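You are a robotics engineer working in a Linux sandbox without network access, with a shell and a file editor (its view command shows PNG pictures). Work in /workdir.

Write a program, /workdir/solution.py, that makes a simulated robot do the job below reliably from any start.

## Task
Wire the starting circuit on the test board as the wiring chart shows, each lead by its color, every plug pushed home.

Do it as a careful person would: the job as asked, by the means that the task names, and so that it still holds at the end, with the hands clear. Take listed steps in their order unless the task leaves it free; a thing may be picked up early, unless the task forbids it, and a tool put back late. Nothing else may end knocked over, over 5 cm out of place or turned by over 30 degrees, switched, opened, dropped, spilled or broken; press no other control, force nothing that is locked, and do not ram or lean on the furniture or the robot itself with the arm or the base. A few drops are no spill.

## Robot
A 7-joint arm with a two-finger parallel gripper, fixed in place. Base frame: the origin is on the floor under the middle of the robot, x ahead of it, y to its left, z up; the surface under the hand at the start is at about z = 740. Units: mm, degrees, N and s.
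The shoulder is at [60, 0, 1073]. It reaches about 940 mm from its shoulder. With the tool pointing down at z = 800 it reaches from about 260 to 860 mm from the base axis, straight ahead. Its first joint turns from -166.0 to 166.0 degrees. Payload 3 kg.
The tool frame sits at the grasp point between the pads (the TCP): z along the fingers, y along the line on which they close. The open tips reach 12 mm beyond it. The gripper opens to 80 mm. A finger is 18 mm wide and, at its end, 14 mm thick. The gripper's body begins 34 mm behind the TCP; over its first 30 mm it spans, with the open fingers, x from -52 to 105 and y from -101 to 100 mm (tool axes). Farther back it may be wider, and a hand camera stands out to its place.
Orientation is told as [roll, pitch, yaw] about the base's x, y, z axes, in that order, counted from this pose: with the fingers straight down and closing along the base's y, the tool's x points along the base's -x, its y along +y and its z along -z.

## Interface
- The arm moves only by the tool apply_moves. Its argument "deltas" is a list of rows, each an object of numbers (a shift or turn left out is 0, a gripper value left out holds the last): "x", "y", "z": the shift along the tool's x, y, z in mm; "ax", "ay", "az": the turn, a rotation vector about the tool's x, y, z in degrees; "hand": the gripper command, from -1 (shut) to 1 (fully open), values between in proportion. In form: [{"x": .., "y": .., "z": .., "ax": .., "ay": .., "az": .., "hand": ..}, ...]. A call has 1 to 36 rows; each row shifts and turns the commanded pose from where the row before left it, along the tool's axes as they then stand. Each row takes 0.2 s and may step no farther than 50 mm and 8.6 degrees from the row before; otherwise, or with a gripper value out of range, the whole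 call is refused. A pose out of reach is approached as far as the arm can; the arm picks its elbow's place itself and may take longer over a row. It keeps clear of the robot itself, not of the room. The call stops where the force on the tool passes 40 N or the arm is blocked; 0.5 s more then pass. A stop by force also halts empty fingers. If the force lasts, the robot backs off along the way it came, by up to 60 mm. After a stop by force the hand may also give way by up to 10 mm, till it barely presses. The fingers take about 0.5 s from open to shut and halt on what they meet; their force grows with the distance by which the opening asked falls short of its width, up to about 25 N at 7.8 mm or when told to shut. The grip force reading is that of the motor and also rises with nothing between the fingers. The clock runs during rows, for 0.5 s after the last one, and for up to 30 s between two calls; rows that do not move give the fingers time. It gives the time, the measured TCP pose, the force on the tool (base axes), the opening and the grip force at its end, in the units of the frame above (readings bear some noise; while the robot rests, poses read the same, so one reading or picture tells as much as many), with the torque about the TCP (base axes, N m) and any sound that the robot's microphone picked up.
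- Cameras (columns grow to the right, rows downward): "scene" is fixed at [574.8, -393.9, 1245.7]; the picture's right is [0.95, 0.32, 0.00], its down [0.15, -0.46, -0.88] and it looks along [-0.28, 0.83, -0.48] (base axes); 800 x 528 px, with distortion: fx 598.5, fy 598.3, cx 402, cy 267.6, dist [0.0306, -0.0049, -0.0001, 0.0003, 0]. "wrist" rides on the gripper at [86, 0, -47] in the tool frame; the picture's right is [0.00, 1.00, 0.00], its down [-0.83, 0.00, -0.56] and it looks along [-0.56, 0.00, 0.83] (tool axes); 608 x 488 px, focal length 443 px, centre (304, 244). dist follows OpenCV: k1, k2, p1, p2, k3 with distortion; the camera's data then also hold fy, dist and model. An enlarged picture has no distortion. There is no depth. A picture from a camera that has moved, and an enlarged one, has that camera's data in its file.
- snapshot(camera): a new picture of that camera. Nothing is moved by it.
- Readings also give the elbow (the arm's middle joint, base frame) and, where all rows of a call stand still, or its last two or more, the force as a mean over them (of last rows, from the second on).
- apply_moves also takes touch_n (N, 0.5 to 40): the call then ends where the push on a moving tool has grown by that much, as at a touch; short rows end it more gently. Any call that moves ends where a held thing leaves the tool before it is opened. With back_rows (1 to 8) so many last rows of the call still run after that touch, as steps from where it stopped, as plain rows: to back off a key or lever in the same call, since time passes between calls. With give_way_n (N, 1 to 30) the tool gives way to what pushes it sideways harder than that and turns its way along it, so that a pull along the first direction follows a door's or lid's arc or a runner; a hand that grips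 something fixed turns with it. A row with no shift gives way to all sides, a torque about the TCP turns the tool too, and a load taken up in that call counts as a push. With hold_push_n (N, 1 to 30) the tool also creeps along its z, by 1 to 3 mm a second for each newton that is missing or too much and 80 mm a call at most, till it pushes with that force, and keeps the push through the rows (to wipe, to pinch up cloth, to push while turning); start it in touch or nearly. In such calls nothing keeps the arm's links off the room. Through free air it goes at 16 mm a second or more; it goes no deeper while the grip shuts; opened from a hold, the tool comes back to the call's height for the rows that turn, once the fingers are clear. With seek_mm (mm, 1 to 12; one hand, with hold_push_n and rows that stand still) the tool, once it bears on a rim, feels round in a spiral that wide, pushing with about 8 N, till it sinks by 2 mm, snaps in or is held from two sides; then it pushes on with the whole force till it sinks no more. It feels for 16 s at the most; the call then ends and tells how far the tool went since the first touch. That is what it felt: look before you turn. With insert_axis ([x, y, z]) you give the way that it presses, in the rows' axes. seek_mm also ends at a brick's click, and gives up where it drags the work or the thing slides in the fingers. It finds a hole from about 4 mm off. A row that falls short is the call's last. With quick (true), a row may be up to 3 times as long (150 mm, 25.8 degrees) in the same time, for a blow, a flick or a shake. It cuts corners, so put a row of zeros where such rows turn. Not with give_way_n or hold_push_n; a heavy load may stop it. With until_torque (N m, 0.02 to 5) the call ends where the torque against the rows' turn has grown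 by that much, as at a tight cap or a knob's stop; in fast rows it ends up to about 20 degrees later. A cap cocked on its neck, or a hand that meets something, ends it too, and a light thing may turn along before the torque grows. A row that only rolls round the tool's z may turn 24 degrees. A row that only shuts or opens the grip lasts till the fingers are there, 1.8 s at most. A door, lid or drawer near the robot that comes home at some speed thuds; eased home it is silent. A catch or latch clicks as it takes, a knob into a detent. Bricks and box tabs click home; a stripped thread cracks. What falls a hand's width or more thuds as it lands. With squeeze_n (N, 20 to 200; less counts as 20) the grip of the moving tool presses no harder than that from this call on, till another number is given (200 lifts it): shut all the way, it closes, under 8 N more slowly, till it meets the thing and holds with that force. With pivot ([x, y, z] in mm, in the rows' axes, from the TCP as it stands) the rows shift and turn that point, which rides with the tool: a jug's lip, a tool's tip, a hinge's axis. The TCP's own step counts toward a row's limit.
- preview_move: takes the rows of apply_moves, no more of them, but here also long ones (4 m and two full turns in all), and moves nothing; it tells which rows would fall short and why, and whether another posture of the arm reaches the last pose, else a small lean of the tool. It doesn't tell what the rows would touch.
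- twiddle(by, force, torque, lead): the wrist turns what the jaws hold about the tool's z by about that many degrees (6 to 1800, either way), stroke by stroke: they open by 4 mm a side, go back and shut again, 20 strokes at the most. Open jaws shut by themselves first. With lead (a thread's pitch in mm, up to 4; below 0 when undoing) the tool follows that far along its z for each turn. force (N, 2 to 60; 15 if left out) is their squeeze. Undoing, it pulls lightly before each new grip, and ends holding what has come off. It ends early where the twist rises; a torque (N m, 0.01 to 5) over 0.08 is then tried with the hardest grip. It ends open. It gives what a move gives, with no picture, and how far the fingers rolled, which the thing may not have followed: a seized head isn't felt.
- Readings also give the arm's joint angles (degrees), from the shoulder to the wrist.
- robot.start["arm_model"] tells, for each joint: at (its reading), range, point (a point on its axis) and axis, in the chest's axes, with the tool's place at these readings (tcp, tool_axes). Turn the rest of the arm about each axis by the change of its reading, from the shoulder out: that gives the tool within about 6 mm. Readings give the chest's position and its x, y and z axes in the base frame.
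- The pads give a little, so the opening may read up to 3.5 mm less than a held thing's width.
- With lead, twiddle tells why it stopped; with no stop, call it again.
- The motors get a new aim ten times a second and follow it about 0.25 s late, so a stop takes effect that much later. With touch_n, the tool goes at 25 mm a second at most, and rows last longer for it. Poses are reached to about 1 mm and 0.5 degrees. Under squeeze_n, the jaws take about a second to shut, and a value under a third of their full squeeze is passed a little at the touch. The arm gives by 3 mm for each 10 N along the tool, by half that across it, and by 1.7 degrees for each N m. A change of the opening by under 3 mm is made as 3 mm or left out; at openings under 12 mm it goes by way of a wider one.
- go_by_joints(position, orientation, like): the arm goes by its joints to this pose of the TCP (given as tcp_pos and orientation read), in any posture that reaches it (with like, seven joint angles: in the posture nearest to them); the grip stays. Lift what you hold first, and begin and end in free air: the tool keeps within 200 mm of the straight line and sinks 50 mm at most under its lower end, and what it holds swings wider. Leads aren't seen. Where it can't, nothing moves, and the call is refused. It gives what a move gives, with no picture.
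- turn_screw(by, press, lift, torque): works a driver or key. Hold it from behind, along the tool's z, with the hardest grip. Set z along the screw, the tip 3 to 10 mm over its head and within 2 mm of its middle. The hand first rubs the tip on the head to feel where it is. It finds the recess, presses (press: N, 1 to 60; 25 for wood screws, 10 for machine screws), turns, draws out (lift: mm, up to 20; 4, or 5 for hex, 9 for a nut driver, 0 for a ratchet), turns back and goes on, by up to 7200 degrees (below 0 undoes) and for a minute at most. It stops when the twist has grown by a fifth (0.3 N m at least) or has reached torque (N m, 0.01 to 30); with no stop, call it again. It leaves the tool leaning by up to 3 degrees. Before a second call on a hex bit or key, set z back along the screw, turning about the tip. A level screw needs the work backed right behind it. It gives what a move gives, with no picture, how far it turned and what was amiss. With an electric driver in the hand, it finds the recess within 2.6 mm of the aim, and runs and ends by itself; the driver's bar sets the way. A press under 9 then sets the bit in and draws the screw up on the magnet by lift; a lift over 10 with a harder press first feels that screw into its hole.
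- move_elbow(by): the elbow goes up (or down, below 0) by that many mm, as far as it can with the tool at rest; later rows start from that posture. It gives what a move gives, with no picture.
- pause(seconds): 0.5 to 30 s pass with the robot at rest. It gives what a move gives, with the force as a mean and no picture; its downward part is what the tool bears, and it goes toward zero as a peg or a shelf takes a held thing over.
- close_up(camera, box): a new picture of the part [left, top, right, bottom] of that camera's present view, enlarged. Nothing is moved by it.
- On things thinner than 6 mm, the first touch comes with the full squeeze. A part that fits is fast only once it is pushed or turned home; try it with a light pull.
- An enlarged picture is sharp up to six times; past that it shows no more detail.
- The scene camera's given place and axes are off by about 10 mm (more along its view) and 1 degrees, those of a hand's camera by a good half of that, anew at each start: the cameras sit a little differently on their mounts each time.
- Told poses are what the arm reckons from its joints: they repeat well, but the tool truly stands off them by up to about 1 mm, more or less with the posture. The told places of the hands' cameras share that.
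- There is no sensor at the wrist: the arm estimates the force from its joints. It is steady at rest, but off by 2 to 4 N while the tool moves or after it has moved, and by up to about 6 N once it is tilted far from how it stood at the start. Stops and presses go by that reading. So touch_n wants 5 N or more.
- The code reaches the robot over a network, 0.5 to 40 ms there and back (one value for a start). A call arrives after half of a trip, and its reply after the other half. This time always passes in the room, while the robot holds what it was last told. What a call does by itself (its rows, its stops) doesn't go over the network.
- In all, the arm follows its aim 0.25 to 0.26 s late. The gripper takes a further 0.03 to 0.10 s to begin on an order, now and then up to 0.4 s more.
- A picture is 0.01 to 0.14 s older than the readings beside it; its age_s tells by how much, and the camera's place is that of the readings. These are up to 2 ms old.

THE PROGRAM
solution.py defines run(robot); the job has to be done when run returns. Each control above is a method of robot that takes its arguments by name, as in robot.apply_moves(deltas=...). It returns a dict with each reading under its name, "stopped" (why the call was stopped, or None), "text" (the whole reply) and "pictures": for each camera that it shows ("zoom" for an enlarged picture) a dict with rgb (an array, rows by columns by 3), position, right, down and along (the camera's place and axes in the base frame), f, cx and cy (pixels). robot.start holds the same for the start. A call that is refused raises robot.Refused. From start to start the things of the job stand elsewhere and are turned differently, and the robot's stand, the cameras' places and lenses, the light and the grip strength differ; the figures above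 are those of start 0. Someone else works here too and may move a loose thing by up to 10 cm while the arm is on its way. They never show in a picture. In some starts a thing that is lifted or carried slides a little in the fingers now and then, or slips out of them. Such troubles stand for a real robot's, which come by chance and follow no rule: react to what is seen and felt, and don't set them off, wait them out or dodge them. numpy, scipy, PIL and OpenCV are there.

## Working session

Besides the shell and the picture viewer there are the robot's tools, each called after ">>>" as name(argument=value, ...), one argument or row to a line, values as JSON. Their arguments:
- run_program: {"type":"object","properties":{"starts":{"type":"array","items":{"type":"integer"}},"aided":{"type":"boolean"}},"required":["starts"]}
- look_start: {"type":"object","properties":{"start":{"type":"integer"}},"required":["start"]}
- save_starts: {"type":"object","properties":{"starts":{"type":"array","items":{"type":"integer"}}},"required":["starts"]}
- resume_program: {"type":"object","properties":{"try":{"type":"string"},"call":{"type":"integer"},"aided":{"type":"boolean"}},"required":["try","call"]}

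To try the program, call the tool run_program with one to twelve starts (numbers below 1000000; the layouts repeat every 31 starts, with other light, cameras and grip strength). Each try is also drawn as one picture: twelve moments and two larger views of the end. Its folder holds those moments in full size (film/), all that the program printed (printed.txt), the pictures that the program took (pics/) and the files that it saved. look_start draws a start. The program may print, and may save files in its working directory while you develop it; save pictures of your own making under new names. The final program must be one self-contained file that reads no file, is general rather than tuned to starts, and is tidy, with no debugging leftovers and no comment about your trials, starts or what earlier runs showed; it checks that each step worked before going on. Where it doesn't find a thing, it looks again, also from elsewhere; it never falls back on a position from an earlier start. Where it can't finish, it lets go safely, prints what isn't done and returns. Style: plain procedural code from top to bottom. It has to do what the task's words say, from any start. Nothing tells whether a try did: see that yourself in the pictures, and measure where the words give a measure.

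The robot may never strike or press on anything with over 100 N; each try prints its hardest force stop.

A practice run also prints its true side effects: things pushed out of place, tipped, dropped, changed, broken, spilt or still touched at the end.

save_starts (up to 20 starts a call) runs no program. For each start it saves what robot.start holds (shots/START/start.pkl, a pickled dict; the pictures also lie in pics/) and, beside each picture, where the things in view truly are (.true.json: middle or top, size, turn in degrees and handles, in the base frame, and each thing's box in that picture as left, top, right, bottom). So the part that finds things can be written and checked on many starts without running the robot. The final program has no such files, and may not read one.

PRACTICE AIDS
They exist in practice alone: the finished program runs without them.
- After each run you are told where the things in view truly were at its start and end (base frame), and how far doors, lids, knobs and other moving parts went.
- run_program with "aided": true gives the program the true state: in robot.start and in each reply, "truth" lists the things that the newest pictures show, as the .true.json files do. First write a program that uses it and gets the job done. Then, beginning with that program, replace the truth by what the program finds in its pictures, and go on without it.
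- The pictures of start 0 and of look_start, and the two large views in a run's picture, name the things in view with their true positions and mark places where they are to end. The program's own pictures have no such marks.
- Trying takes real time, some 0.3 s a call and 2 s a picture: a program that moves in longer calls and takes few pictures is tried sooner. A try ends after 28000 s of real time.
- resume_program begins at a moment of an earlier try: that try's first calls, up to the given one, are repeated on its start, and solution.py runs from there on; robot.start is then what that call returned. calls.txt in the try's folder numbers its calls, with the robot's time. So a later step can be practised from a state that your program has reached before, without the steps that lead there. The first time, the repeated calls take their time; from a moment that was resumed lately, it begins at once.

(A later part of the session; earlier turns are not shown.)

```bash
cd /workdir && cat src/40_arm.py src/45_calib.py
```

```text
# ---------------------------------------------------------------- the arm and its clearance

def swing_of(position, heading, tilt):
    """Heading counted from the way back to the robot, in the turn that the wrist allows."""
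    return wrap(heading - bearing(position) - 180.0, 45.0 - 0.9 * max(tilt, 0.0))


def swung(position, swing, tilt):
    """The goal with that swing, as far as the last joint allows it."""
    spare = 1.35 * max(tilt, 0.0)
    return position, bearing(position) + 180 + np.clip(swing, -104 - spare, 198 - 0.6 * spare), tilt


def angle_about(axis, start, end):
    return np.degrees(np.arctan2(np.cross(start, end) @ axis, start @ end))


def posture(job, position, heading, tilt):
    """The elbow-up posture for a pose: joint angles, their margin to limits and a straight wrist, and the forearm."""
    x, _, z = attitude(heading, tilt).T
    out, leaning = toward(bearing(position - job["shoulder"])), abs(tilt) > 20
    forearm = out - UP
    for _ in range(6):
        offset = forearm if leaning else out
        offset = offset - (offset @ z) * z
        offset /= np.linalg.norm(offset)
        wrist = position - 207 * z - 88 * offset - job["shoulder"]
        reach, out = np.linalg.norm(wrist), toward(bearing(wrist))
        if reach > 715:
            return np.zeros(7), -1.0, np.array([position, position])
        upper = np.arccos(wrist[2] / reach) - np.arccos((326.6 ** 2 + reach ** 2 - 392.8 ** 2) / (2 * 326.6 * reach))
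        elbow = 326.6 * (np.sin(upper) * out + np.cos(upper) * UP)
        lower = np.degrees(np.arctan2((wrist - elbow) @ out, (wrist - elbow)[2])) + 12.1
        forearm = np.sin(np.radians(lower)) * out + np.cos(np.radians(lower)) * UP
    lean = np.degrees(upper) - 14.6
    hinge = np.cross(offset, z)
    joints = np.array([bearing(out), lean, 0, lower - lean, angle_about(forearm, np.cross(UP, out), hinge),
                       angle_about(hinge, forearm, z), wrap(angle_about(z, -offset, x), -45)])
    low, high = job["limits"].T
    margin = min((joints - low).min(), (high - joints).min(), joints[3] - 25, 2 * (joints[5] - 10) if leaning else 90)
    return joints, margin, np.linspace(wrist, elbow, 8) + job["shoulder"]


def prism(outline, y0, y1, pitch=7.0):
    """Points on a solid of the hand: an outline in the tool's x-z plane, drawn along y."""
    outline = np.array(outline, float)
    edge = np.vstack([np.linspace(a, b, int(np.linalg.norm(b - a) / pitch) + 1, endpoint=False)
                      for a, b in zip(outline, np.roll(outline, -1, 0))])
    return np.array([(x, y, z) for y in np.linspace(y0, y1, int((y1 - y0) / pitch) + 2) for x, z in edge])


HAND = np.vstack([
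    prism([(-20, -34), (20, -34), (30, -100), (-30, -100)], -102, 102),
    prism([(-52, -46), (-30, -46), (-30, -86), (-52, -86)], -18, 18),
    prism([(96, -50), (115, -75), (92, -90), (74, -65)], -15, 15),
    prism([(80, -72), (88, -84), (30, -108), (28, -94)], -7, 7),
    prism([(-36, -100), (36, -100), (36, -168), (-36, -168)], -94, 105, 12),
    prism([(-48, -108), (48, -108), (50, -285), (-50, -285)], -45, 45, 14)])


def finger_points(opening):
    inner = opening / 2
    finger = np.vstack([prism([(-9, 12), (9, 12), (9, -8), (-9, -8)], inner, inner + 14, 4),
                        prism([(-10, -22), (10, -22), (10, -34), (-10, -34)], inner + 13, inner + 27, 5)])
    return np.vstack([finger, finger * [1, -1, 1]])


def board_solid(board, box):
    """A box of the board frame as a solid: (middle, axes, half sizes)."""
    middle = from_board(board, [(box[0] + box[1]) / 2, (box[2] + box[3]) / 2, box[4] / 2])
    return middle, spin(board[3]), np.array([box[1] - box[0], box[3] - box[2], box[4]]) / 2


def chart_solid(chart):
    foot, top = np.array(CHART_FACE, float)
    slope = np.append(0.0, top - foot) / np.linalg.norm(top - foot)
    axes = spin(chart[3]) @ np.column_stack([[1, 0, 0], np.cross(slope, [1, 0, 0]), slope])
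    middle = from_board(chart, np.append(0.0, (foot + top) / 2)) + 10 * axes[:, 1]
    return middle, axes, np.array([CHART_WIDTH / 2 + 8, 18, np.linalg.norm(top - foot) / 2 + 8])


def distance_to(solids, points):
    """Distance of each point from the nearest solid, below 0 inside one."""
    nearest = np.full(len(points), np.inf)
    for middle, axes, half in solids:
        over = np.abs((points - middle) @ axes) - half
        nearest = np.minimum(nearest, np.linalg.norm(np.maximum(over, 0), axis=1) + np.minimum(over.max(1), 0))
    return nearest


def fixed_solids(job):
    boxes = [PLATE] + DARK_BLOCKS + GREY_BLOCKS + FITTINGS
    for u, v, z in (SOCKETS[name] for name in job["seated"]):
        boxes.append((u - 7, u + 7, v - 7, v + 7, z + 26))
        boxes.append((u - 3, u + 3, v - 3, v + 3, z + 38))
    return [board_solid(job["board"], box) for box in boxes] + [chart_solid(job["chart"])]


def room_at(job, solids, position, heading, tilt, opening):
    """Clearance of the fingers, clearance of the hand and arm, and the joints' margin at a pose."""
    axes = attitude(heading, tilt)
    _, margin, forearm = posture(job, position, heading, tilt)
    links = min(distance_to(solids, forearm).min(), forearm[:, 2].min() - job["board"][2]) - 80
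    hand = distance_to(solids, HAND @ axes.T + position).min()
    return distance_to(solids, finger_points(opening) @ axes.T + position).min(), min(hand, links), margin


# ---------------------------------------------------------------- moving

def tool_pose(job):
    reading = job["reading"]
    return (np.array(reading["tcp_pos"], float),
            Rotation.from_euler("xyz", reading["orientation"], degrees=True).as_matrix() @ TOOL_DOWN)


def tool_state(job):
    """The present position, heading and tilt."""
    position, axes = tool_pose(job)
    return position, bearing(axes[:, 1]) + 90, np.degrees(np.arctan2(axes[2, 0], -axes[2, 2]))


def rows_through(position, axes, poses):
    rows = []
    for next_position, next_axes in poses:
        turn = Rotation.from_matrix(axes.T @ next_axes).as_rotvec(degrees=True)
        count = int(np.linalg.norm(turn) / 8.4) + 1
        for _ in range(count):
            step = axes.T @ (next_position - position) / count
            rows.append(dict(zip(("x", "y", "z", "ax", "ay", "az"), map(float, [*step, *turn / count]))))
            axes = axes @ turned(turn / count)
        position = next_position
    return rows


def path_through(state, goals, step):
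    """States, a row apart, from state through the goals; the heading keeps within the last joint's turn."""
    path = []
    for goal in goals:
        start = np.array([*state[0], swing_of(*state), state[2]])
        change = np.array([*goal[0], swing_of(*goal), goal[2]]) - start
        sweep = abs(change[3] + wrap(bearing(goal[0]) - bearing(state[0])))
        count = int(max(np.linalg.norm(change[:3]) / step, np.hypot(sweep, change[4]) / 6.5)) + 1
        for point in start + np.outer(np.arange(1, count + 1) / count, change):
            path.append(swung(point[:3], *point[3:]))
        path[-1] = goal
        state = goal
    return path


def send(job, rows, **options):
    """Runs rows and notes what was heard; True if all of them ran."""
    for first in range(0, len(rows), 36):
        job["reading"] = job["robot"].apply_moves(deltas=rows[first:first + 36], **options)
        job["heard"] += " " + str(job["reading"].get("heard", ""))
        job["popped"] |= "pop" in str(job["reading"].get("heard", ""))
        dbg_move(job, rows[first:first + 36], options)  # DBG
        if job["reading"]["stopped"]:
            return False
    return True


def rows_to(job, goals, step=35.0):
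    path = path_through(tool_state(job), goals, step)
    return rows_through(*tool_pose(job), [(p, attitude(heading, tilt)) for p, heading, tilt in path])


def move(job, *goals, step=35.0, opening=None, **options):
    """Moves through goals, each (position, heading, tilt); True on arrival."""
    rows = rows_to(job, goals, step)
    if opening is not None:
        rows[0]["hand"] = opening / 40.0 - 1.0
    return send(job, rows, **options) and np.linalg.norm(tool_pose(job)[0] - goals[-1][0]) < 8


def shift(job, vector, step=35.0, **options):
    """Shifts the commanded pose, whatever load the tool bears."""
    count = int(np.linalg.norm(vector) / step) + 1
    row = dict(zip("xyz", map(float, tool_pose(job)[1].T @ vector / count)))
    return send(job, [row] * count, **options)


def set_grip(job, opening):
    send(job, [{"hand": opening / 40.0 - 1.0}])
    return job["reading"]["grip_width"]


def raise_elbow(job):
    if abs(job["reading"]["joint angles"][2]) > 15:
        with suppress(job["robot"].Refused):
            job["reading"] = job["robot"].move_elbow(by=300)
        dbg_move(job, [], {})  # DBG


def rise(job, goal):
    """Moves up to goal; where the arm is too folded or too stretched for that, it makes room as well."""
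    outward = toward(bearing(goal[0])) * (100 if np.linalg.norm(goal[0][:2]) < 550 else -60)
    return move(job, goal, step=25) or move(job, (goal[0] + outward, goal[1], 0.0), step=25)


def travel(job, goal, opening=None):
    """Takes the empty hand to goal: up, across above the leads and the chart, and down."""
    position, heading, tilt = tool_state(job)
    near = np.linalg.norm((goal[0] - position)[:2]) < 25 and abs(wrap(goal[1] - heading)) < 15 and abs(goal[2] - tilt) < 15
    if near:
        return move(job, goal, opening=opening)
    height = BENCH_Z + (CRUISE if "chart" in job else 340)
    while True:
        start = (np.append(position[:2], max(position[2], height)), heading, tilt)
        end = (np.append(goal[0][:2], max(goal[0][2], height)), *goal[1:])
        if height >= BENCH_Z + 340 or all(
                distance_to([chart_solid(job["chart"])], HAND @ attitude(h, t).T + p).min() > 25
                for p, h, t in path_through(start, [end], 35.0)):
            break
        height += 40
    risen = rise(job, start)
    raise_elbow(job)
    if not risen or abs(job["reading"]["joint angles"][2]) > 70:
        reset_posture(job, end)
    if not move(job, end, opening=opening) and not reset_posture(job, end):
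        return False
    return move(job, goal)


def reset_posture(job, goal):
    """Goes by the joints to the elbow-up posture of a pose high over the bench."""
    position = np.append(goal[0][:2], max(goal[0][2], BENCH_Z + 380))
    shift(job, UP * max(0.0, BENCH_Z + 380 - tool_pose(job)[0][2]))
    angles = Rotation.from_matrix(attitude(*goal[1:]) @ TOOL_DOWN).as_euler("xyz", degrees=True)
    try:
        job["reading"] = job["robot"].go_by_joints(position=position.tolist(), orientation=angles.tolist(),
                                                   like=posture(job, position, *goal[1:])[0].tolist())
    except job["robot"].Refused:
        return False
    return not job["reading"]["stopped"] and move(job, goal)


def photograph(job, box=None, steady=False):
    """A view of the wrist camera, enlarged if a box is given."""
    if not steady:
        job["reading"] = job["robot"].pause(seconds=0.5)
    if box is None:
        picture = job["robot"].snapshot(camera="wrist")["pictures"]["wrist"]
    else:
        picture = job["robot"].close_up(camera="wrist", box=[int(edge) for edge in box])["pictures"]["zoom"]
    dbg_picture(job, picture)  # DBG
    return make_view(dict(picture, tool=tool_pose(job), opening=job["reading"]["grip_width"]), job["mount"])


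def viewpoint(job, target, distance, swing=0.0, tilt=34.0):
    """The goal at which the wrist camera looks at target from that distance."""
    heading = bearing(target) + 180 + swing
    return target - attitude(heading, tilt) @ (job["eye"] + distance * job["gaze"]), heading, tilt


def look_down(job, target, distance):
    """A view of target from above and from the robot's side of the bench, or None."""
    swing = wrap(job["board"][3] + 90 - bearing(target))
    for tilt in (30, 15, 0, -15):
        goal = viewpoint(job, target, distance, swing, tilt)
        if posture(job, *goal)[1] > 15 and travel(job, goal, opening=80):
            return photograph(job)
    return None


# ---------------------------------------------------------------- measuring the board

def ring_response(view, middle, half, cell):
    """How well a socket's ring, brass or glaring white, fits at each point of a level grid round middle."""
    patch = sample(log_colours(view), project(view, level_grid(middle, half + 9, cell)), np.nan)
    if np.isnan(patch).any():
        return np.zeros((2 * round(half / cell) + 1,) * 2, np.float32)
    radius = np.linalg.norm(level_grid(np.zeros(3), 9, cell), axis=2)
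    ring, rest = (radius > 4.0) & (radius < 6.25), (radius < 3.6) | (radius > 6.6) & (radius < 8.0)
    kernel = (ring / ring.sum() - rest / rest.sum()).astype(np.float32)
    responses = [cv2.matchTemplate(ramp(tone - np.percentile(tone, 30), 0.05, full).astype(np.float32), kernel, cv2.TM_CCORR)
                 for tone, full in ((patch[..., 0] - patch[..., 2], 0.6), (patch.mean(2), 0.8))]
    return responses[0] if responses[0].max() > 0.4 else responses[1]


def find_ring(view, middle, half):
    """The pixel of the ring's middle, if one shows within half of where it is expected."""
    cell = 0.25
    response = ring_response(view, middle, half, cell)
    if response.max() < 0.4 or response.max() > response[1:-1, 1:-1].max():
        return None
    weight = np.maximum(response - 0.9 * response.max(), 0)
    return project(view, np.tensordot(weight, level_grid(middle, half, cell), 2) / weight.sum())


def sight_rings(job, view, half):
    """Sightings (view, socket, pixel) of the rings, all of them shifted alike by up to half."""
    view = make_view(view, job["mount"])
    places = {name: from_board(job["board"], place) for name, place in SOCKETS.items()}
    votes = sum(cv2.GaussianBlur(cv2.dilate(np.maximum(ring_response(view, place, half, 0.5), 0) ** 2, np.ones((7, 7))), (0, 0), 2)
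                for place in places.values())
    offset = level_grid(np.zeros(3), half, 0.5).reshape(-1, 3)[votes.argmax()]
    seen = [(view, name, find_ring(view, place + offset, 4)) for name, place in places.items()]
    return [sighting for sighting in seen if sighting[2] is not None]


def fit_board(job, height, doubt):
    """Fits the board's pose and the wrist camera's mount to the sightings; the bench is at height, give or take doubt."""
    def misses(values):
        rows = [(project(make_view(view, values[4:]), from_board(values[:4], SOCKETS[name])) - pixel)
                * np.linalg.norm(view["eye"] - job["board"][:3]) / view["f"] / 0.4 for view, name, pixel in job["sightings"]]
        return np.concatenate(rows + [values[4:7] / 6, values[7:] / 0.8, [(values[2] - height) / doubt]])

    fit = least_squares(misses, np.append(job["board"], job["mount"]), loss="soft_l1", x_scale=[1, 1, 1, .3, 1, 1, 1, .2, .2, .2])
    job["board"], job["mount"] = fit.x[:4], fit.x[4:]
    return 0.4 * np.percentile(np.abs(fit.fun[:-7]), 80)


def locate_board(job):
    """Finds the board roughly, in the scene camera or else by sweeping the bench with the wrist camera."""
    robot = job["robot"]
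    score, board = search_board(make_view(robot.snapshot(camera="scene")["pictures"]["scene"]))
    first = bearing(tool_pose(job)[0])
    targets = [board[:3]] if score > 0.55 else []
    targets += [520 * toward(first + turn) + BENCH_Z * UP for turn in (0, 35, -35, 70, -70)]
    for target in targets:
        goal = viewpoint(job, target, 470)
        if not (reset_posture(job, goal) or travel(job, goal)):
            continue
        score, board = search_board(photograph(job))
        dbg("board", score, board)  # DBG
        if score > 0.6:
            job["board"] = board
            if measure_board(job):
                return True
    return False


def measure_board(job):
    """Sights the sockets from several sides, which fixes both the board and the camera's mount."""
    views, job["sightings"] = [], []
    for u, distance, swing, tilt in ((0, 360, 0, 30), (-50, 290, -80, 20), (50, 290, 30, 50), (60, 250, 90, -10),
                                     (0, 300, 170, 0), (-70, 250, 110, -15), (0, 240, -10, 10)):
        if travel(job, viewpoint(job, from_board(job["board"], [u, 0, 45]), distance, swing, tilt)):
            views.append(photograph(job))
            job["sightings"] += sight_rings(job, views[-1], 20)
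            if len(job["sightings"]) < 4:
                return False
            error = fit_board(job, BENCH_Z, 3)
            dbg("rings", len(job["sightings"]), error, job["board"], job["mount"])  # DBG
    job["sightings"] = [sighting for view in views for sighting in sight_rings(job, view, 2)]
    return len(job["sightings"]) >= 25 and fit_board(job, BENCH_Z, 10) < 1.0


def locate_chart(job):
    """Finds the chart, which stands behind the board and which the hand has to keep off."""
    across, up = (g.ravel() for g in np.meshgrid(np.linspace(-1, 1, 15), np.linspace(0, 1, 9)))
    rim = (np.abs(across) == 1) | (up == 0) | (up == 1)
    foot, top = np.array(CHART_FACE, float)

    def face(grow):
        share = up[rim] + (2 * up[rim] - 1) * grow / np.linalg.norm(top - foot)
        return np.column_stack([across[rim] * (CHART_WIDTH / 2 + grow), foot + np.outer(share, top - foot)])

    for u in (30, -60, 120):
        if not travel(job, viewpoint(job, from_board(job["board"], [u, 270, 90]), 560, 0, 2)):
            continue
        view = photograph(job)
        logs = log_colours(view)
        warmth = logs[..., 0] - logs[..., 2]
        paper = ramp(warmth - np.percentile(warmth, 75), -0.25, -0.45) * ramp(logs.mean(2) - np.median(logs), -0.3, 0.0)
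        paper = cv2.GaussianBlur(paper.astype(np.float32), (0, 0), 2.0)
        feet = from_board(job["board"], [(a, b, 0) for a in range(-200, 201, 8) for b in range(200, 421, 6)])
        fits = []
        for yaw in job["board"][3] + np.arange(-30, 31, 2):
            inner, outer = (sample(paper, project(view, feet[:, None] + face(grow) @ spin(yaw).T), np.nan) for grow in (-6, 6))
            scores = np.nan_to_num(inner - outer).mean(1)
            fits.append((scores.max(), np.append(feet[scores.argmax()], yaw)))
        score, chart = max(fits, key=lambda fit: fit[0])
        dbg("chart", score, chart)  # DBG
        if score > 0.3:
            job["chart"] = chart
            return True
    return False
```

```bash
cd /workdir && cat src/50_plugs.py src/55_hold.py
```

```text
# ---------------------------------------------------------------- seeing the plugs

MAP_CELL = 3.0
MAP = level_grid(np.zeros(3), 720, MAP_CELL)[100:-100]
STATIONS = [(-330, -60, 0), (330, -60, 0), (0, -120, 0), (-330, 140, 0), (330, 140, 0), (0, 100, 0), (-540, -60, 0), (540, -60, 0)]


def colour_maps(view):
    """For each lead colour and for bare wood, how much each pixel looks like it."""
    logs = log_colours(view)
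    tones = np.stack([logs.mean(2), logs[..., 0] - logs[..., 1], logs[..., 1] - logs[..., 2]], -1)
    warmth = tones[..., 1] + tones[..., 2]
    wood = np.median(tones[np.abs(warmth - np.percentile(warmth, 80)) < 0.12], axis=0)
    light, rg, gb = (tones - wood).transpose(2, 0, 1)
    maps = {"red": ramp(rg - gb, 0.25, 0.6), "green": ramp(-rg, 0.28, 0.5),
            "yellow": ramp(gb - rg + 0.4 * np.minimum(light, 0.1), 0.17, 0.42) * ramp(rg, -0.45, -0.25)}
    neutral = ramp(-gb - rg, 0.2, 0.42) * (1 - maps["green"]) * (1 - maps["red"])
    thin = cv2.morphologyEx(logs.max(2), cv2.MORPH_BLACKHAT, np.ones((11, 11)))
    dark = ramp(thin, 0.6, 1.0) * ramp(light, -0.5, -0.8) * (1 - maps["green"]) * (1 - maps["red"])
    maps["black"], maps["white"] = np.maximum(neutral * ramp(light, 0.05, -0.15), dark), neutral * ramp(light, 0.05, 0.25)
    maps["wood"] = 1 - np.maximum.reduce([neutral, dark, maps["red"], maps["green"], maps["yellow"]])
    return {name: image.astype(np.float32) for name, image in maps.items()}


def plug_pattern():
    """Points (along, across) on and round a plug's outline, and weights that add up to 1 on a plug."""
    along, across = (g.ravel() for g in np.meshgrid(np.arange(-30, 19.1, 1.5), np.arange(-10.5, 10.6, 1.5)))
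    half = np.interp(along, [-23, -13.1, -13], [2.2, 4, 6])
    depth = np.minimum(half - np.abs(across), BODY / 2 - along)
    weights = np.clip(depth / 2.5, -1, 1) * (depth > -4.6) * ((along < BODY / 2) | (np.abs(across) > 2.5))
    weights = np.where(weights > 0, weights / weights[weights > 0].sum(), weights / -weights[weights < 0].sum())
    return along[weights != 0], across[weights != 0], weights[weights != 0]


PATTERN = plug_pattern()


def axis_of(plug):
    """A plug is (x, y, z, heading, rise): the middle of its body and the way its pin points."""
    heading, rise = np.radians(plug[..., 3]), np.radians(plug[..., 4])
    return np.stack([np.cos(heading) * np.cos(rise), np.sin(heading) * np.cos(rise), np.sin(rise)], -1)


def plug_scores(view, image, plugs):
    along, across, weights = PATTERN
    axes = axis_of(plugs)
    sides = np.cross(axes, plugs[:, :3] - view["eye"])
    sides /= np.linalg.norm(sides, axis=1, keepdims=True)
    points = plugs[:, None, :3] + along[:, None] * axes[:, None] + across[:, None] * sides[:, None]
    return sample(image, project(view, points)) @ weights


def climb(scores, start, steps, rounds=30):
    """Pattern search for the top of a function that scores many points at once."""
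    moves = np.stack(np.meshgrid(*[[0, -step, step] if step else [0] for step in steps]), -1).reshape(-1, len(steps))
    best, size = np.array(start, float), 1.0
    for _ in range(rounds):
        values = scores(best + size * moves)
        best = best + size * moves[values.argmax()]
        size *= 0.5 if values.argmax() == 0 else 1.0
        if size < 0.05:
            break
    return float(values.max()), best


def bench_maps(job, view):
    """The colour maps, and under "open" the pixels hidden neither by the board, the chart nor the fingers."""
    shown = np.ones(view["rgb"].shape[:2], np.float32)
    corners = np.array([(x, y, z) for x in (-1, 1) for y in (-1, 1) for z in (-1, 1)])
    solids = [board_solid(job["board"], box) for box in [PLATE] + DARK_BLOCKS + GREY_BLOCKS + FITTINGS]
    clouds = [middle + (corners * (half + 1)) @ axes.T for middle, axes, half in solids + [chart_solid(job["chart"])]]
    position, axes = view["tool"]
    clouds += np.split(finger_points(view["opening"]) @ axes.T + position, 2)
    for cloud in clouds:
        cloud = cloud[(cloud - view["eye"]) @ view["axes"][:, 2] > 20]
        if len(cloud) > 2:
            cv2.fillConvexPoly(shown, cv2.convexHull(np.rint(project(view, cloud)).astype(np.int32)), 0.0)
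    return dict(colour_maps(view), open=shown)


def round_plug(plug, along, across):
    """Level grid of points at the plug's height, by their distances along and across it."""
    along, across = np.meshgrid(along, across)
    return plug[:3] + along[..., None] * toward(plug[3]) + across[..., None] * toward(plug[3] + 90)


def find_plugs(job, view, maps, colour, middle, half):
    """The plugs of a colour, two at most, that lie on the bench within half of middle."""
    grid = level_grid(np.append(middle[:2], job["board"][2] + 6), half, 1.5)
    solid = cv2.GaussianBlur(sample(maps[colour], project(view, grid)), (0, 0), 2.6) * sample(maps["open"], project(view, grid))
    solid *= cv2.blur(sample(maps["wood"], project(view, grid)), (25, 25)) > 0.2
    peaks = (solid > 0.62) & (solid == cv2.dilate(solid, np.ones((9, 9))))
    turns = np.array([[*(slide * toward(heading)), heading, 0] for heading in range(0, 360, 12) for slide in (-6, -3, 0, 3, 6)])
    fits, kept = [], []
    for point in grid[peaks][np.argsort(-solid[peaks])[:60]]:
        starts = np.append(point, [0, 0]) + turns
        start = starts[plug_scores(view, maps[colour], starts).argmax()]
        fits.append(climb(lambda plugs: plug_scores(view, maps[colour], plugs), start, [1.5, 1.5, 0, 5, 0]))
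    for score, plug in sorted(fits, key=lambda fit: -fit[0]):
        body, flanks = (project(view, round_plug(plug, np.arange(-20, 21, 2), across)) for across in ([0], [-12, 12]))
        if (score > 0.7 and sample(maps["open"], body).mean() > 0.75 and sample(maps["wood"], flanks).mean() > 0.3
                and all(np.linalg.norm(plug[:3] - other[:3]) > 11 for other in kept)):
            kept.append(plug)
            dbg("   plug", colour, score, to_board(job["board"], plug[:3]), wrap(plug[3] - job["board"][3]))  # DBG
    return kept[:2]


def in_the_way(view, maps, colour, plug):
    """The area of cables across the plug and where the finger tips go down beside it, in square mm; those near by count a little."""
    points = round_plug(plug, np.arange(-22, 30), np.arange(-27, 28))
    along, across = np.meshgrid(np.arange(-22, 30), np.abs(np.arange(-27, 28)))
    others = np.maximum.reduce([maps[name] for name in CHART if name != colour and {name, colour} != {"black", "white"}])
    own, others = (sample(image * maps["open"], project(view, points)) > 0.6 for image in (maps[colour], others))
    cables = own & (across > 10) | others & (across > 6)
    crossing = others & (across < 4) & (np.abs(along) < BODY / 2)
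    return (cables & (along > -13) & (along < 7)).sum() + crossing.sum() + 0.04 * cables.sum()


def chart_bench(job, view, maps):
    """Enters what a view shows into the map of the bench and into the lists of loose plugs."""
    pixels = project(view, from_board(job["board"], MAP))
    shown = sample(maps["open"], pixels) > 0.99
    for name in job["map"]:
        job["map"][name] = np.where(shown, sample(maps[name], pixels) > 0.5, job["map"][name])
    job["top"] |= job["map"]["wood"]
    middle = view["eye"] + view["axes"][:, 2] * (job["board"][2] - view["eye"][2]) / view["axes"][2, 2]
    found = {colour: find_plugs(job, view, maps, colour, middle, 360) for colour in CHART}
    for colour, plugs in found.items():
        unseen = [old for old in job["loose"][colour] if all(np.linalg.norm(old[:3] - new[:3]) > 11 for new in plugs)
                  and sample(maps["open"], project(view, round_plug(old, [-25, 0, 25], [-12, 12]))).min() < 0.5]
        job["loose"][colour] = (plugs + unseen)[:2]
    return found


def survey(job, colour, count):
    """Looks over the bench until it has seen count plugs of the colour; gives each with what is in its way."""
    hint = np.mean([plug[:3] for plug in job["loose"][colour]] or [job["board"][:3]], axis=0)
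    stations = from_board(job["board"], STATIONS)
    seen = []
    for index in np.argsort(np.linalg.norm(stations - hint, axis=1) + 300 * (np.arange(len(stations)) >= 2)):
        view = look_down(job, stations[index], 450)
        if view is None:
            continue
        maps = bench_maps(job, view)
        seen += [(plug, in_the_way(view, maps, colour, plug)) for plug in chart_bench(job, view, maps)[colour]
                 if all(np.linalg.norm(plug[:3] - other[:3]) > 11 for other, _ in seen)]
        if len(seen) >= count:
            break
    return seen



def plug_outline():
    """Rows (along, across, outward along, outward across, on the body's side, on its end) round a plug."""
    rows = [(t, 2, 0, 1, 0, 0) for t in np.arange(16, 25, 0.7)]
    rows += [(BODY / 2 + PIN - 2 + 2 * np.cos(a), 2 * np.sin(a), np.cos(a), np.sin(a), 0, 0) for a in (0.2, 0.6, 1.0)]
    rows += [(t, np.interp(t, [-23, -13], [2.75, 4.25]), 0, 1, 0, 0) for t in np.arange(-22.4, -15, 0.6)]
    rows += [(t, 0, 0, 1, 1, 0) for t in np.arange(-9, 10, 1.5)]
    rows += [(BODY / 2, y, 1, 0, 0, 1) for y in (2.8, 3.3, 3.8, 4.3)]
    return np.vstack([rows, np.array(rows) * [1, -1, 1, -1, -1, 1]]).T


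def fit_plug(views, plug):
    """A plug's pose, with its height and rise, from its outline in two close views: (score, plug)."""
    along, across, out_along, out_across, on_side, on_end = plug_outline()
    images = [cv2.GaussianBlur(-np.diff(log_colours(view), axis=2), (0, 0), 0.7) for view in views]

    def scores(plugs):
        axes, total = axis_of(plugs), 0.0
        for view, image in zip(views, images):
            rays = plugs[:, :3] - view["eye"]
            sides = np.cross(axes, rays)
            slant = np.abs((axes * rays).sum(1)) / np.linalg.norm(sides, axis=1)
            sides /= np.linalg.norm(sides, axis=1, keepdims=True)
            half = 1.5 + 4.5 * (np.abs(sides[:, 2]) + np.sqrt(1 - sides[:, 2] ** 2))
            inner, outer = (sample(image, project(view, plugs[:, None, :3]
                                                  + (along + gap * out_along + 4.5 * np.outer(slant, on_end))[..., None] * axes[:, None]
                                                  + (across + gap * out_across + np.outer(half, on_side))[..., None] * sides[:, None]))
                            for gap in (-0.6, 0.6))
            steps = np.where(along > 14, np.maximum((inner - outer) @ [0.3, 1.0], 0), np.linalg.norm(inner - outer, axis=2))
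            total = total + np.sqrt(steps).mean(1)
        return total / len(views)

    sight = (views[-1]["eye"] - plug[:3]) / (views[-1]["eye"][2] - plug[2])
    starts = np.array([[*(plug[:3] + lift * sight + slide * toward(plug[3])), plug[3] + turn, rise] for lift in range(-2, 15, 2)
                       for slide in (-2, -1, 0, 1, 2) for turn in (-2, 0, 2) for rise in range(-30, 21, 5)])
    return max((climb(scores, start, [0.4, 0.4, 1, 1, 2.5]) for start in starts[np.argsort(-scores(starts))[:3]]), key=lambda fit: fit[0])


def fit_cable(job, views, colour, stretch):
    """A level stretch of cable, given like a plug, from two close views: (score, stretch)."""
    images = [cv2.GaussianBlur(bench_maps(job, view)[colour], (0, 0), 1.5) for view in views]

    def scores(stretches):
        axes = axis_of(stretches)[:, None]
        line = stretches[:, None, :3] + np.arange(-12, 13, 2.0)[:, None] * axes
        return np.min([sum(weight * sample(image, project(view, line + across * np.cross(axes, UP))).mean(1)
                           for across, weight in ((-1, 0.5), (1, 0.5), (-5, -0.5), (5, -0.5))) for view, image in zip(views, images)], axis=0)

    starts = np.array([[*(stretch[:3] + across * toward(stretch[3] + 90) + lift * UP), stretch[3] + turn, 0]
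                       for across in np.arange(-12, 12.1, 1) for lift in range(-4, 21, 3) for turn in range(-24, 25, 6)])
    return climb(scores, starts[scores(starts).argmax()], [0.5, 0.5, 1.5, 3, 0])


# ---------------------------------------------------------------- seeing the plug in the hand

# A hold tells where the root of the pin would be from the TCP if the plug sat straight (along the plug, across it
# and toward the camera), and by how much the plug has pitched, pin toward the camera, about the pads' middle.
NOMINAL_HOLD = np.array([GRIP_BACK + BODY / 2, 0, -GRIP_RISE, 0])
PADS = np.array([3.0, 0, -GRIP_RISE])


def held_points(holds, points):
    """For each hold, where points of the plug, counted from the root of its pin, are in the tool's axes."""
    along, across, near = np.moveaxis(holds[:, None, :3] + points - PADS, 2, 0)
    cos, sin = np.cos(np.radians(holds[:, 3:])), np.sin(np.radians(holds[:, 3:]))
    return (np.stack([along * cos - near * sin, across, along * sin + near * cos], -1) + PADS) @ attitude(0, LEAN)


def held_outline(face_shows):
    """Points on the outline of a held plug and their outward directions; it differs if the body's end face shows."""
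    rows = [(t, 2, 0, 0, 1) for t in np.arange(1.5, 7, 0.5)]
    rows += [(PIN - 2 + 2 * np.cos(a), 2 * np.sin(a), 0, np.cos(a), np.sin(a)) for a in np.radians(np.arange(5, 96, 10))]
    rows += [(0, y, 1.8 if face_shows else 4.5, 1, 0) for y in np.arange(0.1, 1.6, 0.2)]
    rows += [(0, y, -4.5 if face_shows else 4.5, 1, 0) for y in np.arange(2.5, 4.1, 0.2)]
    rows += [(t, 6, 4.2, 0, 1) for t in np.arange(-6, -2, 0.4)]
    rows = np.vstack([rows, np.array(rows) * [1, -1, 1, 1, -1]])
    return rows[:, :3], np.column_stack([rows[:, 3:], np.zeros(len(rows))])


def fit_hold(view):
    """How the plug sits in the fingers: (the share of its outline that shows sharply there, hold)."""
    image = cv2.GaussianBlur(log_colours(view), (0, 0), 0.001 * view["f"])
    position, axes = view["tool"]
    outlines = held_outline(False), held_outline(True)

    def best_of(holds, gap):
        root, tip = np.moveaxis(held_points(holds, np.array([(0, 0, 0), (PIN, 0, 0)])) @ axes.T + position, 1, 0)
        face_shows = (((view["eye"] - root) * (tip - root)).sum(1) > 0)[:, None, None]
        points, normals = (np.where(face_shows, shown, hidden) for hidden, shown in zip(*outlines))
        inner, outer = (sample(image, project(view, held_points(holds, points + side * normals) @ axes.T + position)) for side in (-gap, gap))
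        scores = np.sqrt(np.minimum(np.linalg.norm(inner - outer, axis=2) / (0.2 + 1.33 * gap), 1.0)).mean(1)
        scores += 0.005 * np.minimum(holds[:, 3], 0)
        return scores.max(), holds[scores.argmax()]

    straight = best_of(NOMINAL_HOLD + [(along, across, 0, 0) for along in np.arange(-9, 10, 0.2) for across in np.arange(-2, 2.1, 0.2)], 0.35)
    pitched = best_of(straight[1] + [(along, across, 0, pitch) for along in np.arange(-2.5, 2.6, 0.12) for across in (-0.1, 0, 0.1)
                                     for pitch in range(-16, 23, 2)], 0.15)
    return pitched if pitched[0] > 0.875 else (min(straight[0], 0.875), straight[1])
```

```bash
cd /workdir && cat src/60_plan.py
```

```text
# ---------------------------------------------------------------- planning

def loose_solids(job, plug):
    """The loose plugs other than the given one, as solids."""
    return [(other[:3] + toward(other[3]) * 2, spin(other[3]), np.array([25.0, 7.0, 6.0]))
            for plugs in job["loose"].values() for other in plugs if np.linalg.norm(other[:3] - plug[:3]) > 8]


def grasp_of(job, plug, grip=PLUGGING):
    """The pose for taking a plug.  For plugging in, the hand leans over the cable as far as the bench lets it
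    and no farther than the plug's rise asks; otherwise the finger tips stay above any cable."""
    turn, tilt = grip
    if grip == PLUGGING:
        tilt += min(plug[4], 0.0)
        position = plug[:3] + attitude(plug[3], tilt) @ attitude(0, LEAN).T @ [-GRIP_BACK, 0, GRIP_RISE]
        return np.append(position[:2], max(position[2], job["board"][2] + 6 + GRIP_RISE)), plug[3], tilt
    tips = toward(abs(tilt)) @ [12, 9, 0]
    return np.append(plug[:2], tips + max(plug[2] - 2, job["board"][2] + 5)), plug[3] + turn, tilt


def squared(grip):
    """The grip as it is once the closing fingers have turned the plug."""
    return 180 * round(grip[0] / 180), grip[1]


def raised(goal, height):
    return goal[0] + height * UP, *goal[1:]


def look_pose(grasp):
    """Where the camera sees the plug well, a little short of a grasp."""
    position, heading, tilt = grasp
    return position + 65 * UP - (25 + 0.3 * tilt) * toward(heading), heading, tilt


def fits(job, solids, grasp, spare=0.0):
    """Whether the open hand can look at a plug and take it."""
    if distance_to(solids, HAND[::3] @ attitude(*grasp[1:]).T + grasp[0]).min() < 3 + spare:
        return False
    for pose in (grasp, look_pose(grasp)):
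        fingers, hand, margin = room_at(job, solids, *pose, 26)
        if fingers < 1.5 + spare or hand < 3 + spare or margin < 5 + spare:
            return False
    return True


def map_at(job, image, points):
    return sample(image.astype(np.float32), (to_board(job["board"], points) - MAP[0, 0])[..., :2] / MAP_CELL)


def distances_within(cells):
    return cv2.distanceTransform(cells.astype(np.uint8), cv2.DIST_L2, 5) * MAP_CELL


def edge_distances(job):
    """For each cell of the map, how far it lies inside the part of the bench top that has been seen."""
    top = (job["top"] | inside(PLATE, MAP, 40)).astype(np.uint8)
    for step, size in ((cv2.MORPH_CLOSE, 4), (cv2.MORPH_OPEN, 13), (cv2.MORPH_CLOSE, 21)):
        top = cv2.morphologyEx(top, step, np.ones((size, size)), borderValue=0)
    return distances_within(top)


def bare_for(job, colour):
    """The cells of the map that are bare wood once the lead of that colour is lifted."""
    return job["map"]["wood"] | cv2.dilate(job["map"][colour].astype(np.uint8), np.ones((3, 3))).astype(bool)


def free_spots(job, plug):
    """Places with a heading where a plug would lie on bare wood, well inside the bench's edges."""
    own = np.linalg.norm((from_board(job["board"], MAP) - plug[:3] + 12 * toward(plug[3]))[..., :2], axis=2) < 40
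    bare, edges = job["map"]["wood"] | own & ~inside(PLATE, MAP, 3), edge_distances(job)
    points = from_board(job["board"], MAP[::5, ::5][(edges[::5, ::5] > 50) & bare[::5, ::5]]) + 6 * UP
    spots = []
    for heading in np.arange(0, 360, 15) + job["board"][3]:
        patch = round_plug(np.array([0, 0, 0, heading]), np.arange(-34, 39, 3), np.arange(-36, 37, 3)).reshape(-1, 3)
        clear = (map_at(job, bare, points[:, None] + patch) < 0.5).sum(1) <= 2
        spots += [[*point, heading, 0] for point in points[clear]]
    return np.array(spots).reshape(-1, 5)


def usable_grips(job, plug, grips, spare=0.0):
    """Those of the grips for which there is room at a plug and which have not failed there."""
    solids = fixed_solids(job) + loose_solids(job, plug)
    failed = [grip for place, grip in job["missed"] if np.linalg.norm(place - plug[:3]) < 8]
    return [grip for grip in grips if failed.count(grip) < 1 + (grip == PLUGGING) and len(failed) < 5
            and fits(job, solids, grasp_of(job, plug, grip), spare)]


def sprung_back(spots, plug, anchor):
    """Where a plug that is moved to each spot comes to rest: its cable takes back half of a stretch and most of a turn."""
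    away, before = (spots[:, :3] - anchor) * [1, 1, 0], (plug[:3] - anchor) * [1, 1, 0]
    radius = np.linalg.norm(away, axis=1, keepdims=True)
    turn = wrap(bearing(away.T) - bearing(before) + plug[3] - spots[:, 3])
    return np.column_stack([spots[:, :3] - away / radius * np.clip(0.5 * (radius - np.linalg.norm(before)), 0, 35),
                            spots[:, 3] + np.clip(0.8 * turn, -30, 30), spots[:, 4]])


def plan_shift(job, plug, socket):
    """For the free plug of a lead that is seated in socket: a grip, and a spot where it could be taken for plugging in; or None."""
    solids, anchor = fixed_solids(job) + loose_solids(job, plug), from_board(job["board"], SOCKETS[socket])
    grips, spots = usable_grips(job, plug, MOVING, -1.0), free_spots(job, plug)
    away, sprung = spots[:, :3] - anchor, sprung_back(spots, plug, anchor)
    bend = np.abs(wrap(spots[:, 3] - bearing(away.T)))
    others = np.maximum.reduce([job["map"][colour] for colour in CHART if socket not in CHART[colour]])
    cost = np.linalg.norm(spots[:, :3] - plug[:3], axis=1) + 1.2 * np.abs(wrap(spots[:, 3] - plug[3])) + 1.5 * np.maximum(bend - 45, 0)
    cost += 150 * sum(np.linalg.norm(spots[:, :3] - old, axis=1) < 25 for old in job["tried"])
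    cost += 8 * np.maximum(40 - map_at(job, distances_within(~others), sprung[:, :3]), 0)
    order = np.argsort(cost)
    order = order[(np.linalg.norm(away, axis=1) + 0.4 * bend < TETHER + 45)[order]]
    for spare, spare_after in ((10.0, 4.0), (3.0, 0.0), (3.0, None)) if grips else ():
        for spot, rest in zip(spots[order[:1200]], sprung[order[:1200]]):
            if (spare_after is None or fits(job, solids, grasp_of(job, rest), spare_after)) and fits(job, solids, grasp_of(job, spot), spare):
                for grip in grips[:4]:
                    grasp, place = grasp_of(job, plug, grip), grasp_of(job, spot, squared(grip))
                    if abs(swing_of(*place) - swing_of(*grasp)) < 200 and fits(job, solids, place):
                        return grip, spot
    return None


def plan_laying(job, colour, grip, near):
    """For a lead that hangs from the hand: where the hand lands its lower end, and the spot for the held end."""
    bare = bare_for(job, colour)
    solids = fixed_solids(job) + loose_solids(job, np.zeros(5))
    spots = free_spots(dict(job, map={"wood": bare}), np.zeros(5))
    back = -axis_of(spots)[:, None]
    lines = spots[:, None, :3] + np.arange(0, 281, 8)[:, None] * back
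    room = distances_within(bare | (edge_distances(job) == 0))
    cost = (0.3 * np.linalg.norm(spots[:, :3] - near, axis=1) + 6 * np.maximum(110 - map_at(job, edge_distances(job), lines).min(1), 0)
            + 8 * np.maximum(50 - map_at(job, room, lines), 0).mean(1) + 1000 * inside(PLATE, to_board(job["board"], lines), 50).any(1)
            + 5 * np.maximum(120 - distance_to([chart_solid(job["chart"])], lines[:, -1]), 0))
    cost += 150 * sum(np.linalg.norm(spots[:, :3] - old, axis=1) < 40 for old in job["tried"])
    for index in np.argsort(cost)[:2000]:
        place = grasp_of(job, spots[index], grip)
        landing = swung(np.append(lines[index, -1, :2], job["board"][2] + HANG), swing_of(*place), 0)
        if fits(job, solids, grasp_of(job, spots[index]), 12) and fits(job, solids, place, 5) and posture(job, *landing)[1] > 5:
            return landing, spots[index]
    return None


def cable_grasps(job, colour):
    """Straight stretches of a lead on bare wood, each with a grip; those a little behind a plug come first."""
    points = from_board(job["board"], MAP[job["map"][colour] & (edge_distances(job) > 15)]) + 6 * UP
    plugs = [plug[:3] for plug in job["loose"][colour]]
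    cable, options, looked = cv2.dilate(job["map"][colour].astype(np.uint8), np.ones((3, 3))), [], []
    for heading in np.arange(0, 180, 15) if len(points) else []:
        origin = np.array([0, 0, 0, heading])
        line, flanks = (round_plug(origin, np.arange(-12, 13, 3), across).reshape(-1, 3)
                        for across in ([0], [side * gap for side in (-1, 1) for gap in range(9, 28, 3)]))
        straight = map_at(job, cable, points[:, None] + line).mean(1)
        clear = map_at(job, job["map"]["wood"], points[:, None] + flanks).mean(1)
        good = (straight > 0.85) & (clear > 0.75)
        for point, value in zip(points[good], (straight + 5 * clear)[good]):
            ahead = min((plug - point for plug in plugs), key=np.linalg.norm, default=70 * toward(heading))
            options.append((value - abs(np.linalg.norm(ahead) - 70) / 100, np.append(point, [heading + 180 * (ahead @ toward(heading) < 0), 0])))
    for _, stretch in sorted(options, key=lambda option: -option[0]):
        if all(np.linalg.norm(stretch[:3] - other[:3]) > 15 for other in looked):
            looked.append(stretch)
            for grip in usable_grips(job, stretch, MOVING, 1.0)[:1]:
                yield stretch, grip


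def seat_pose(job, socket, heading, hold, height=0.0):
    """The pose in which a held plug, sitting straight, has its body height above the socket's mouth."""
    root = from_board(job["board"], SOCKETS[socket]) + height * UP
    return root - attitude(heading, LEAN - 90) @ attitude(0, LEAN).T @ hold[:3], heading, LEAN - 90


def heading_values(job, socket, seated):
    """For each heading with room for the hand at a socket, how ample that room is."""
    solids = fixed_solids(dict(job, seated=[name for name in seated if name != socket]))
    values = {}
    for heading in job["board"][3] + np.arange(-70, 171, 5):
        fingers, hand, margin = room_at(job, solids, *seat_pose(job, socket, heading, NOMINAL_HOLD, 1), 23)
        if min(fingers, hand) > 1 and margin > 4:
            margin = min(margin, posture(job, *seat_pose(job, socket, heading, NOMINAL_HOLD, 70))[1])
            values[heading] = min(hand, 1.5 * (margin - 3), 15) + 0.02 * min(hand, 2 * margin)
    return values


def lane_spot(job, socket, lane, distance):
    return np.append(from_board(job["board"], [*SOCKETS[socket][:2], 6]) + distance * toward(lane), [lane, 0])


def landing_pose(job, hover, lane):
    """Where the hand is when the hanging plug is over the far end of its lane."""
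    return np.append(hover[0][:2], job["board"][2] + HANG) + (LANE + 45) * toward(lane) + 60 * toward(hover[1]), hover[1], 0.0


def lane_values(job, colour, socket):
    """For each direction from a socket, how well the lead's free plug would lie there."""
    bare, edges, values = bare_for(job, colour), edge_distances(job), {}
    others = dict(job, seated=[*job["seated"], socket], loose={name: plugs for name, plugs in job["loose"].items() if name != colour})
    solids = fixed_solids(others) + loose_solids(others, np.zeros(5))
    standing = from_board(job["board"], np.reshape([SOCKETS[name] for name in job["seated"]], (-1, 3)))
    for lane in job["board"][3] + np.arange(-180, 180, 5):
        strip = round_plug(lane_spot(job, socket, lane, LANE), np.arange(-60, 91, 3), np.arange(-45, 46, 3))
        edge = map_at(job, edges, strip[15]).min()
        if edge < 30 or inside(PLATE, to_board(job["board"], strip), 5).any() or distance_to([chart_solid(job["chart"])], strip[15]).min() < 110:
            continue
        _, hand, margin = np.mean([np.clip(room_at(job, solids, *grasp_of(job, lane_spot(job, socket, lane, LANE + off)), 27), -5, 20)
                                   for off in (-30, 0, 20)], axis=0)
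        clutter = (map_at(job, bare, strip) < 0.5).sum()
        along, across, _ = ((standing - lane_spot(job, socket, lane, 0)[:3]) @ spin(lane)).T
        failed = sum(name == socket and abs(wrap(lane - old)) < 25 for name, old in job["failed"])
        values[lane] = (0.4 * hand + 0.25 * margin + 0.15 * min(edge, 70) - 5 * min(clutter, 8) / 8 - 0.06 * clutter
                        - 4 * (ramp(np.abs(across), 45, 15) * (along > 0)).sum() - 10 * failed)
    return values


def plan_lead(job, colour):
    """The socket to fill first, the hand's heading there and the lane for the free plug, or None."""
    options = []
    for first, second in (CHART[colour], CHART[colour][::-1]):
        later = max(heading_values(job, second, [*job["seated"], first]).values(), default=-99)
        lanes = lane_values(job, colour, first)
        for heading, room in heading_values(job, first, job["seated"]).items():
            options += [(value + min(room, 13) + 0.2 * room + min(later, 12) + 0.12 * min(abs(wrap(heading - lane)), 90), first, heading, lane)
                        for lane, value in lanes.items()]
    return next(((socket, heading, lane) for _, socket, heading, lane in sorted(options, reverse=True)
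                 if posture(job, *landing_pose(job, seat_pose(job, socket, heading, NOMINAL_HOLD), lane))[1] > 5), None)
```

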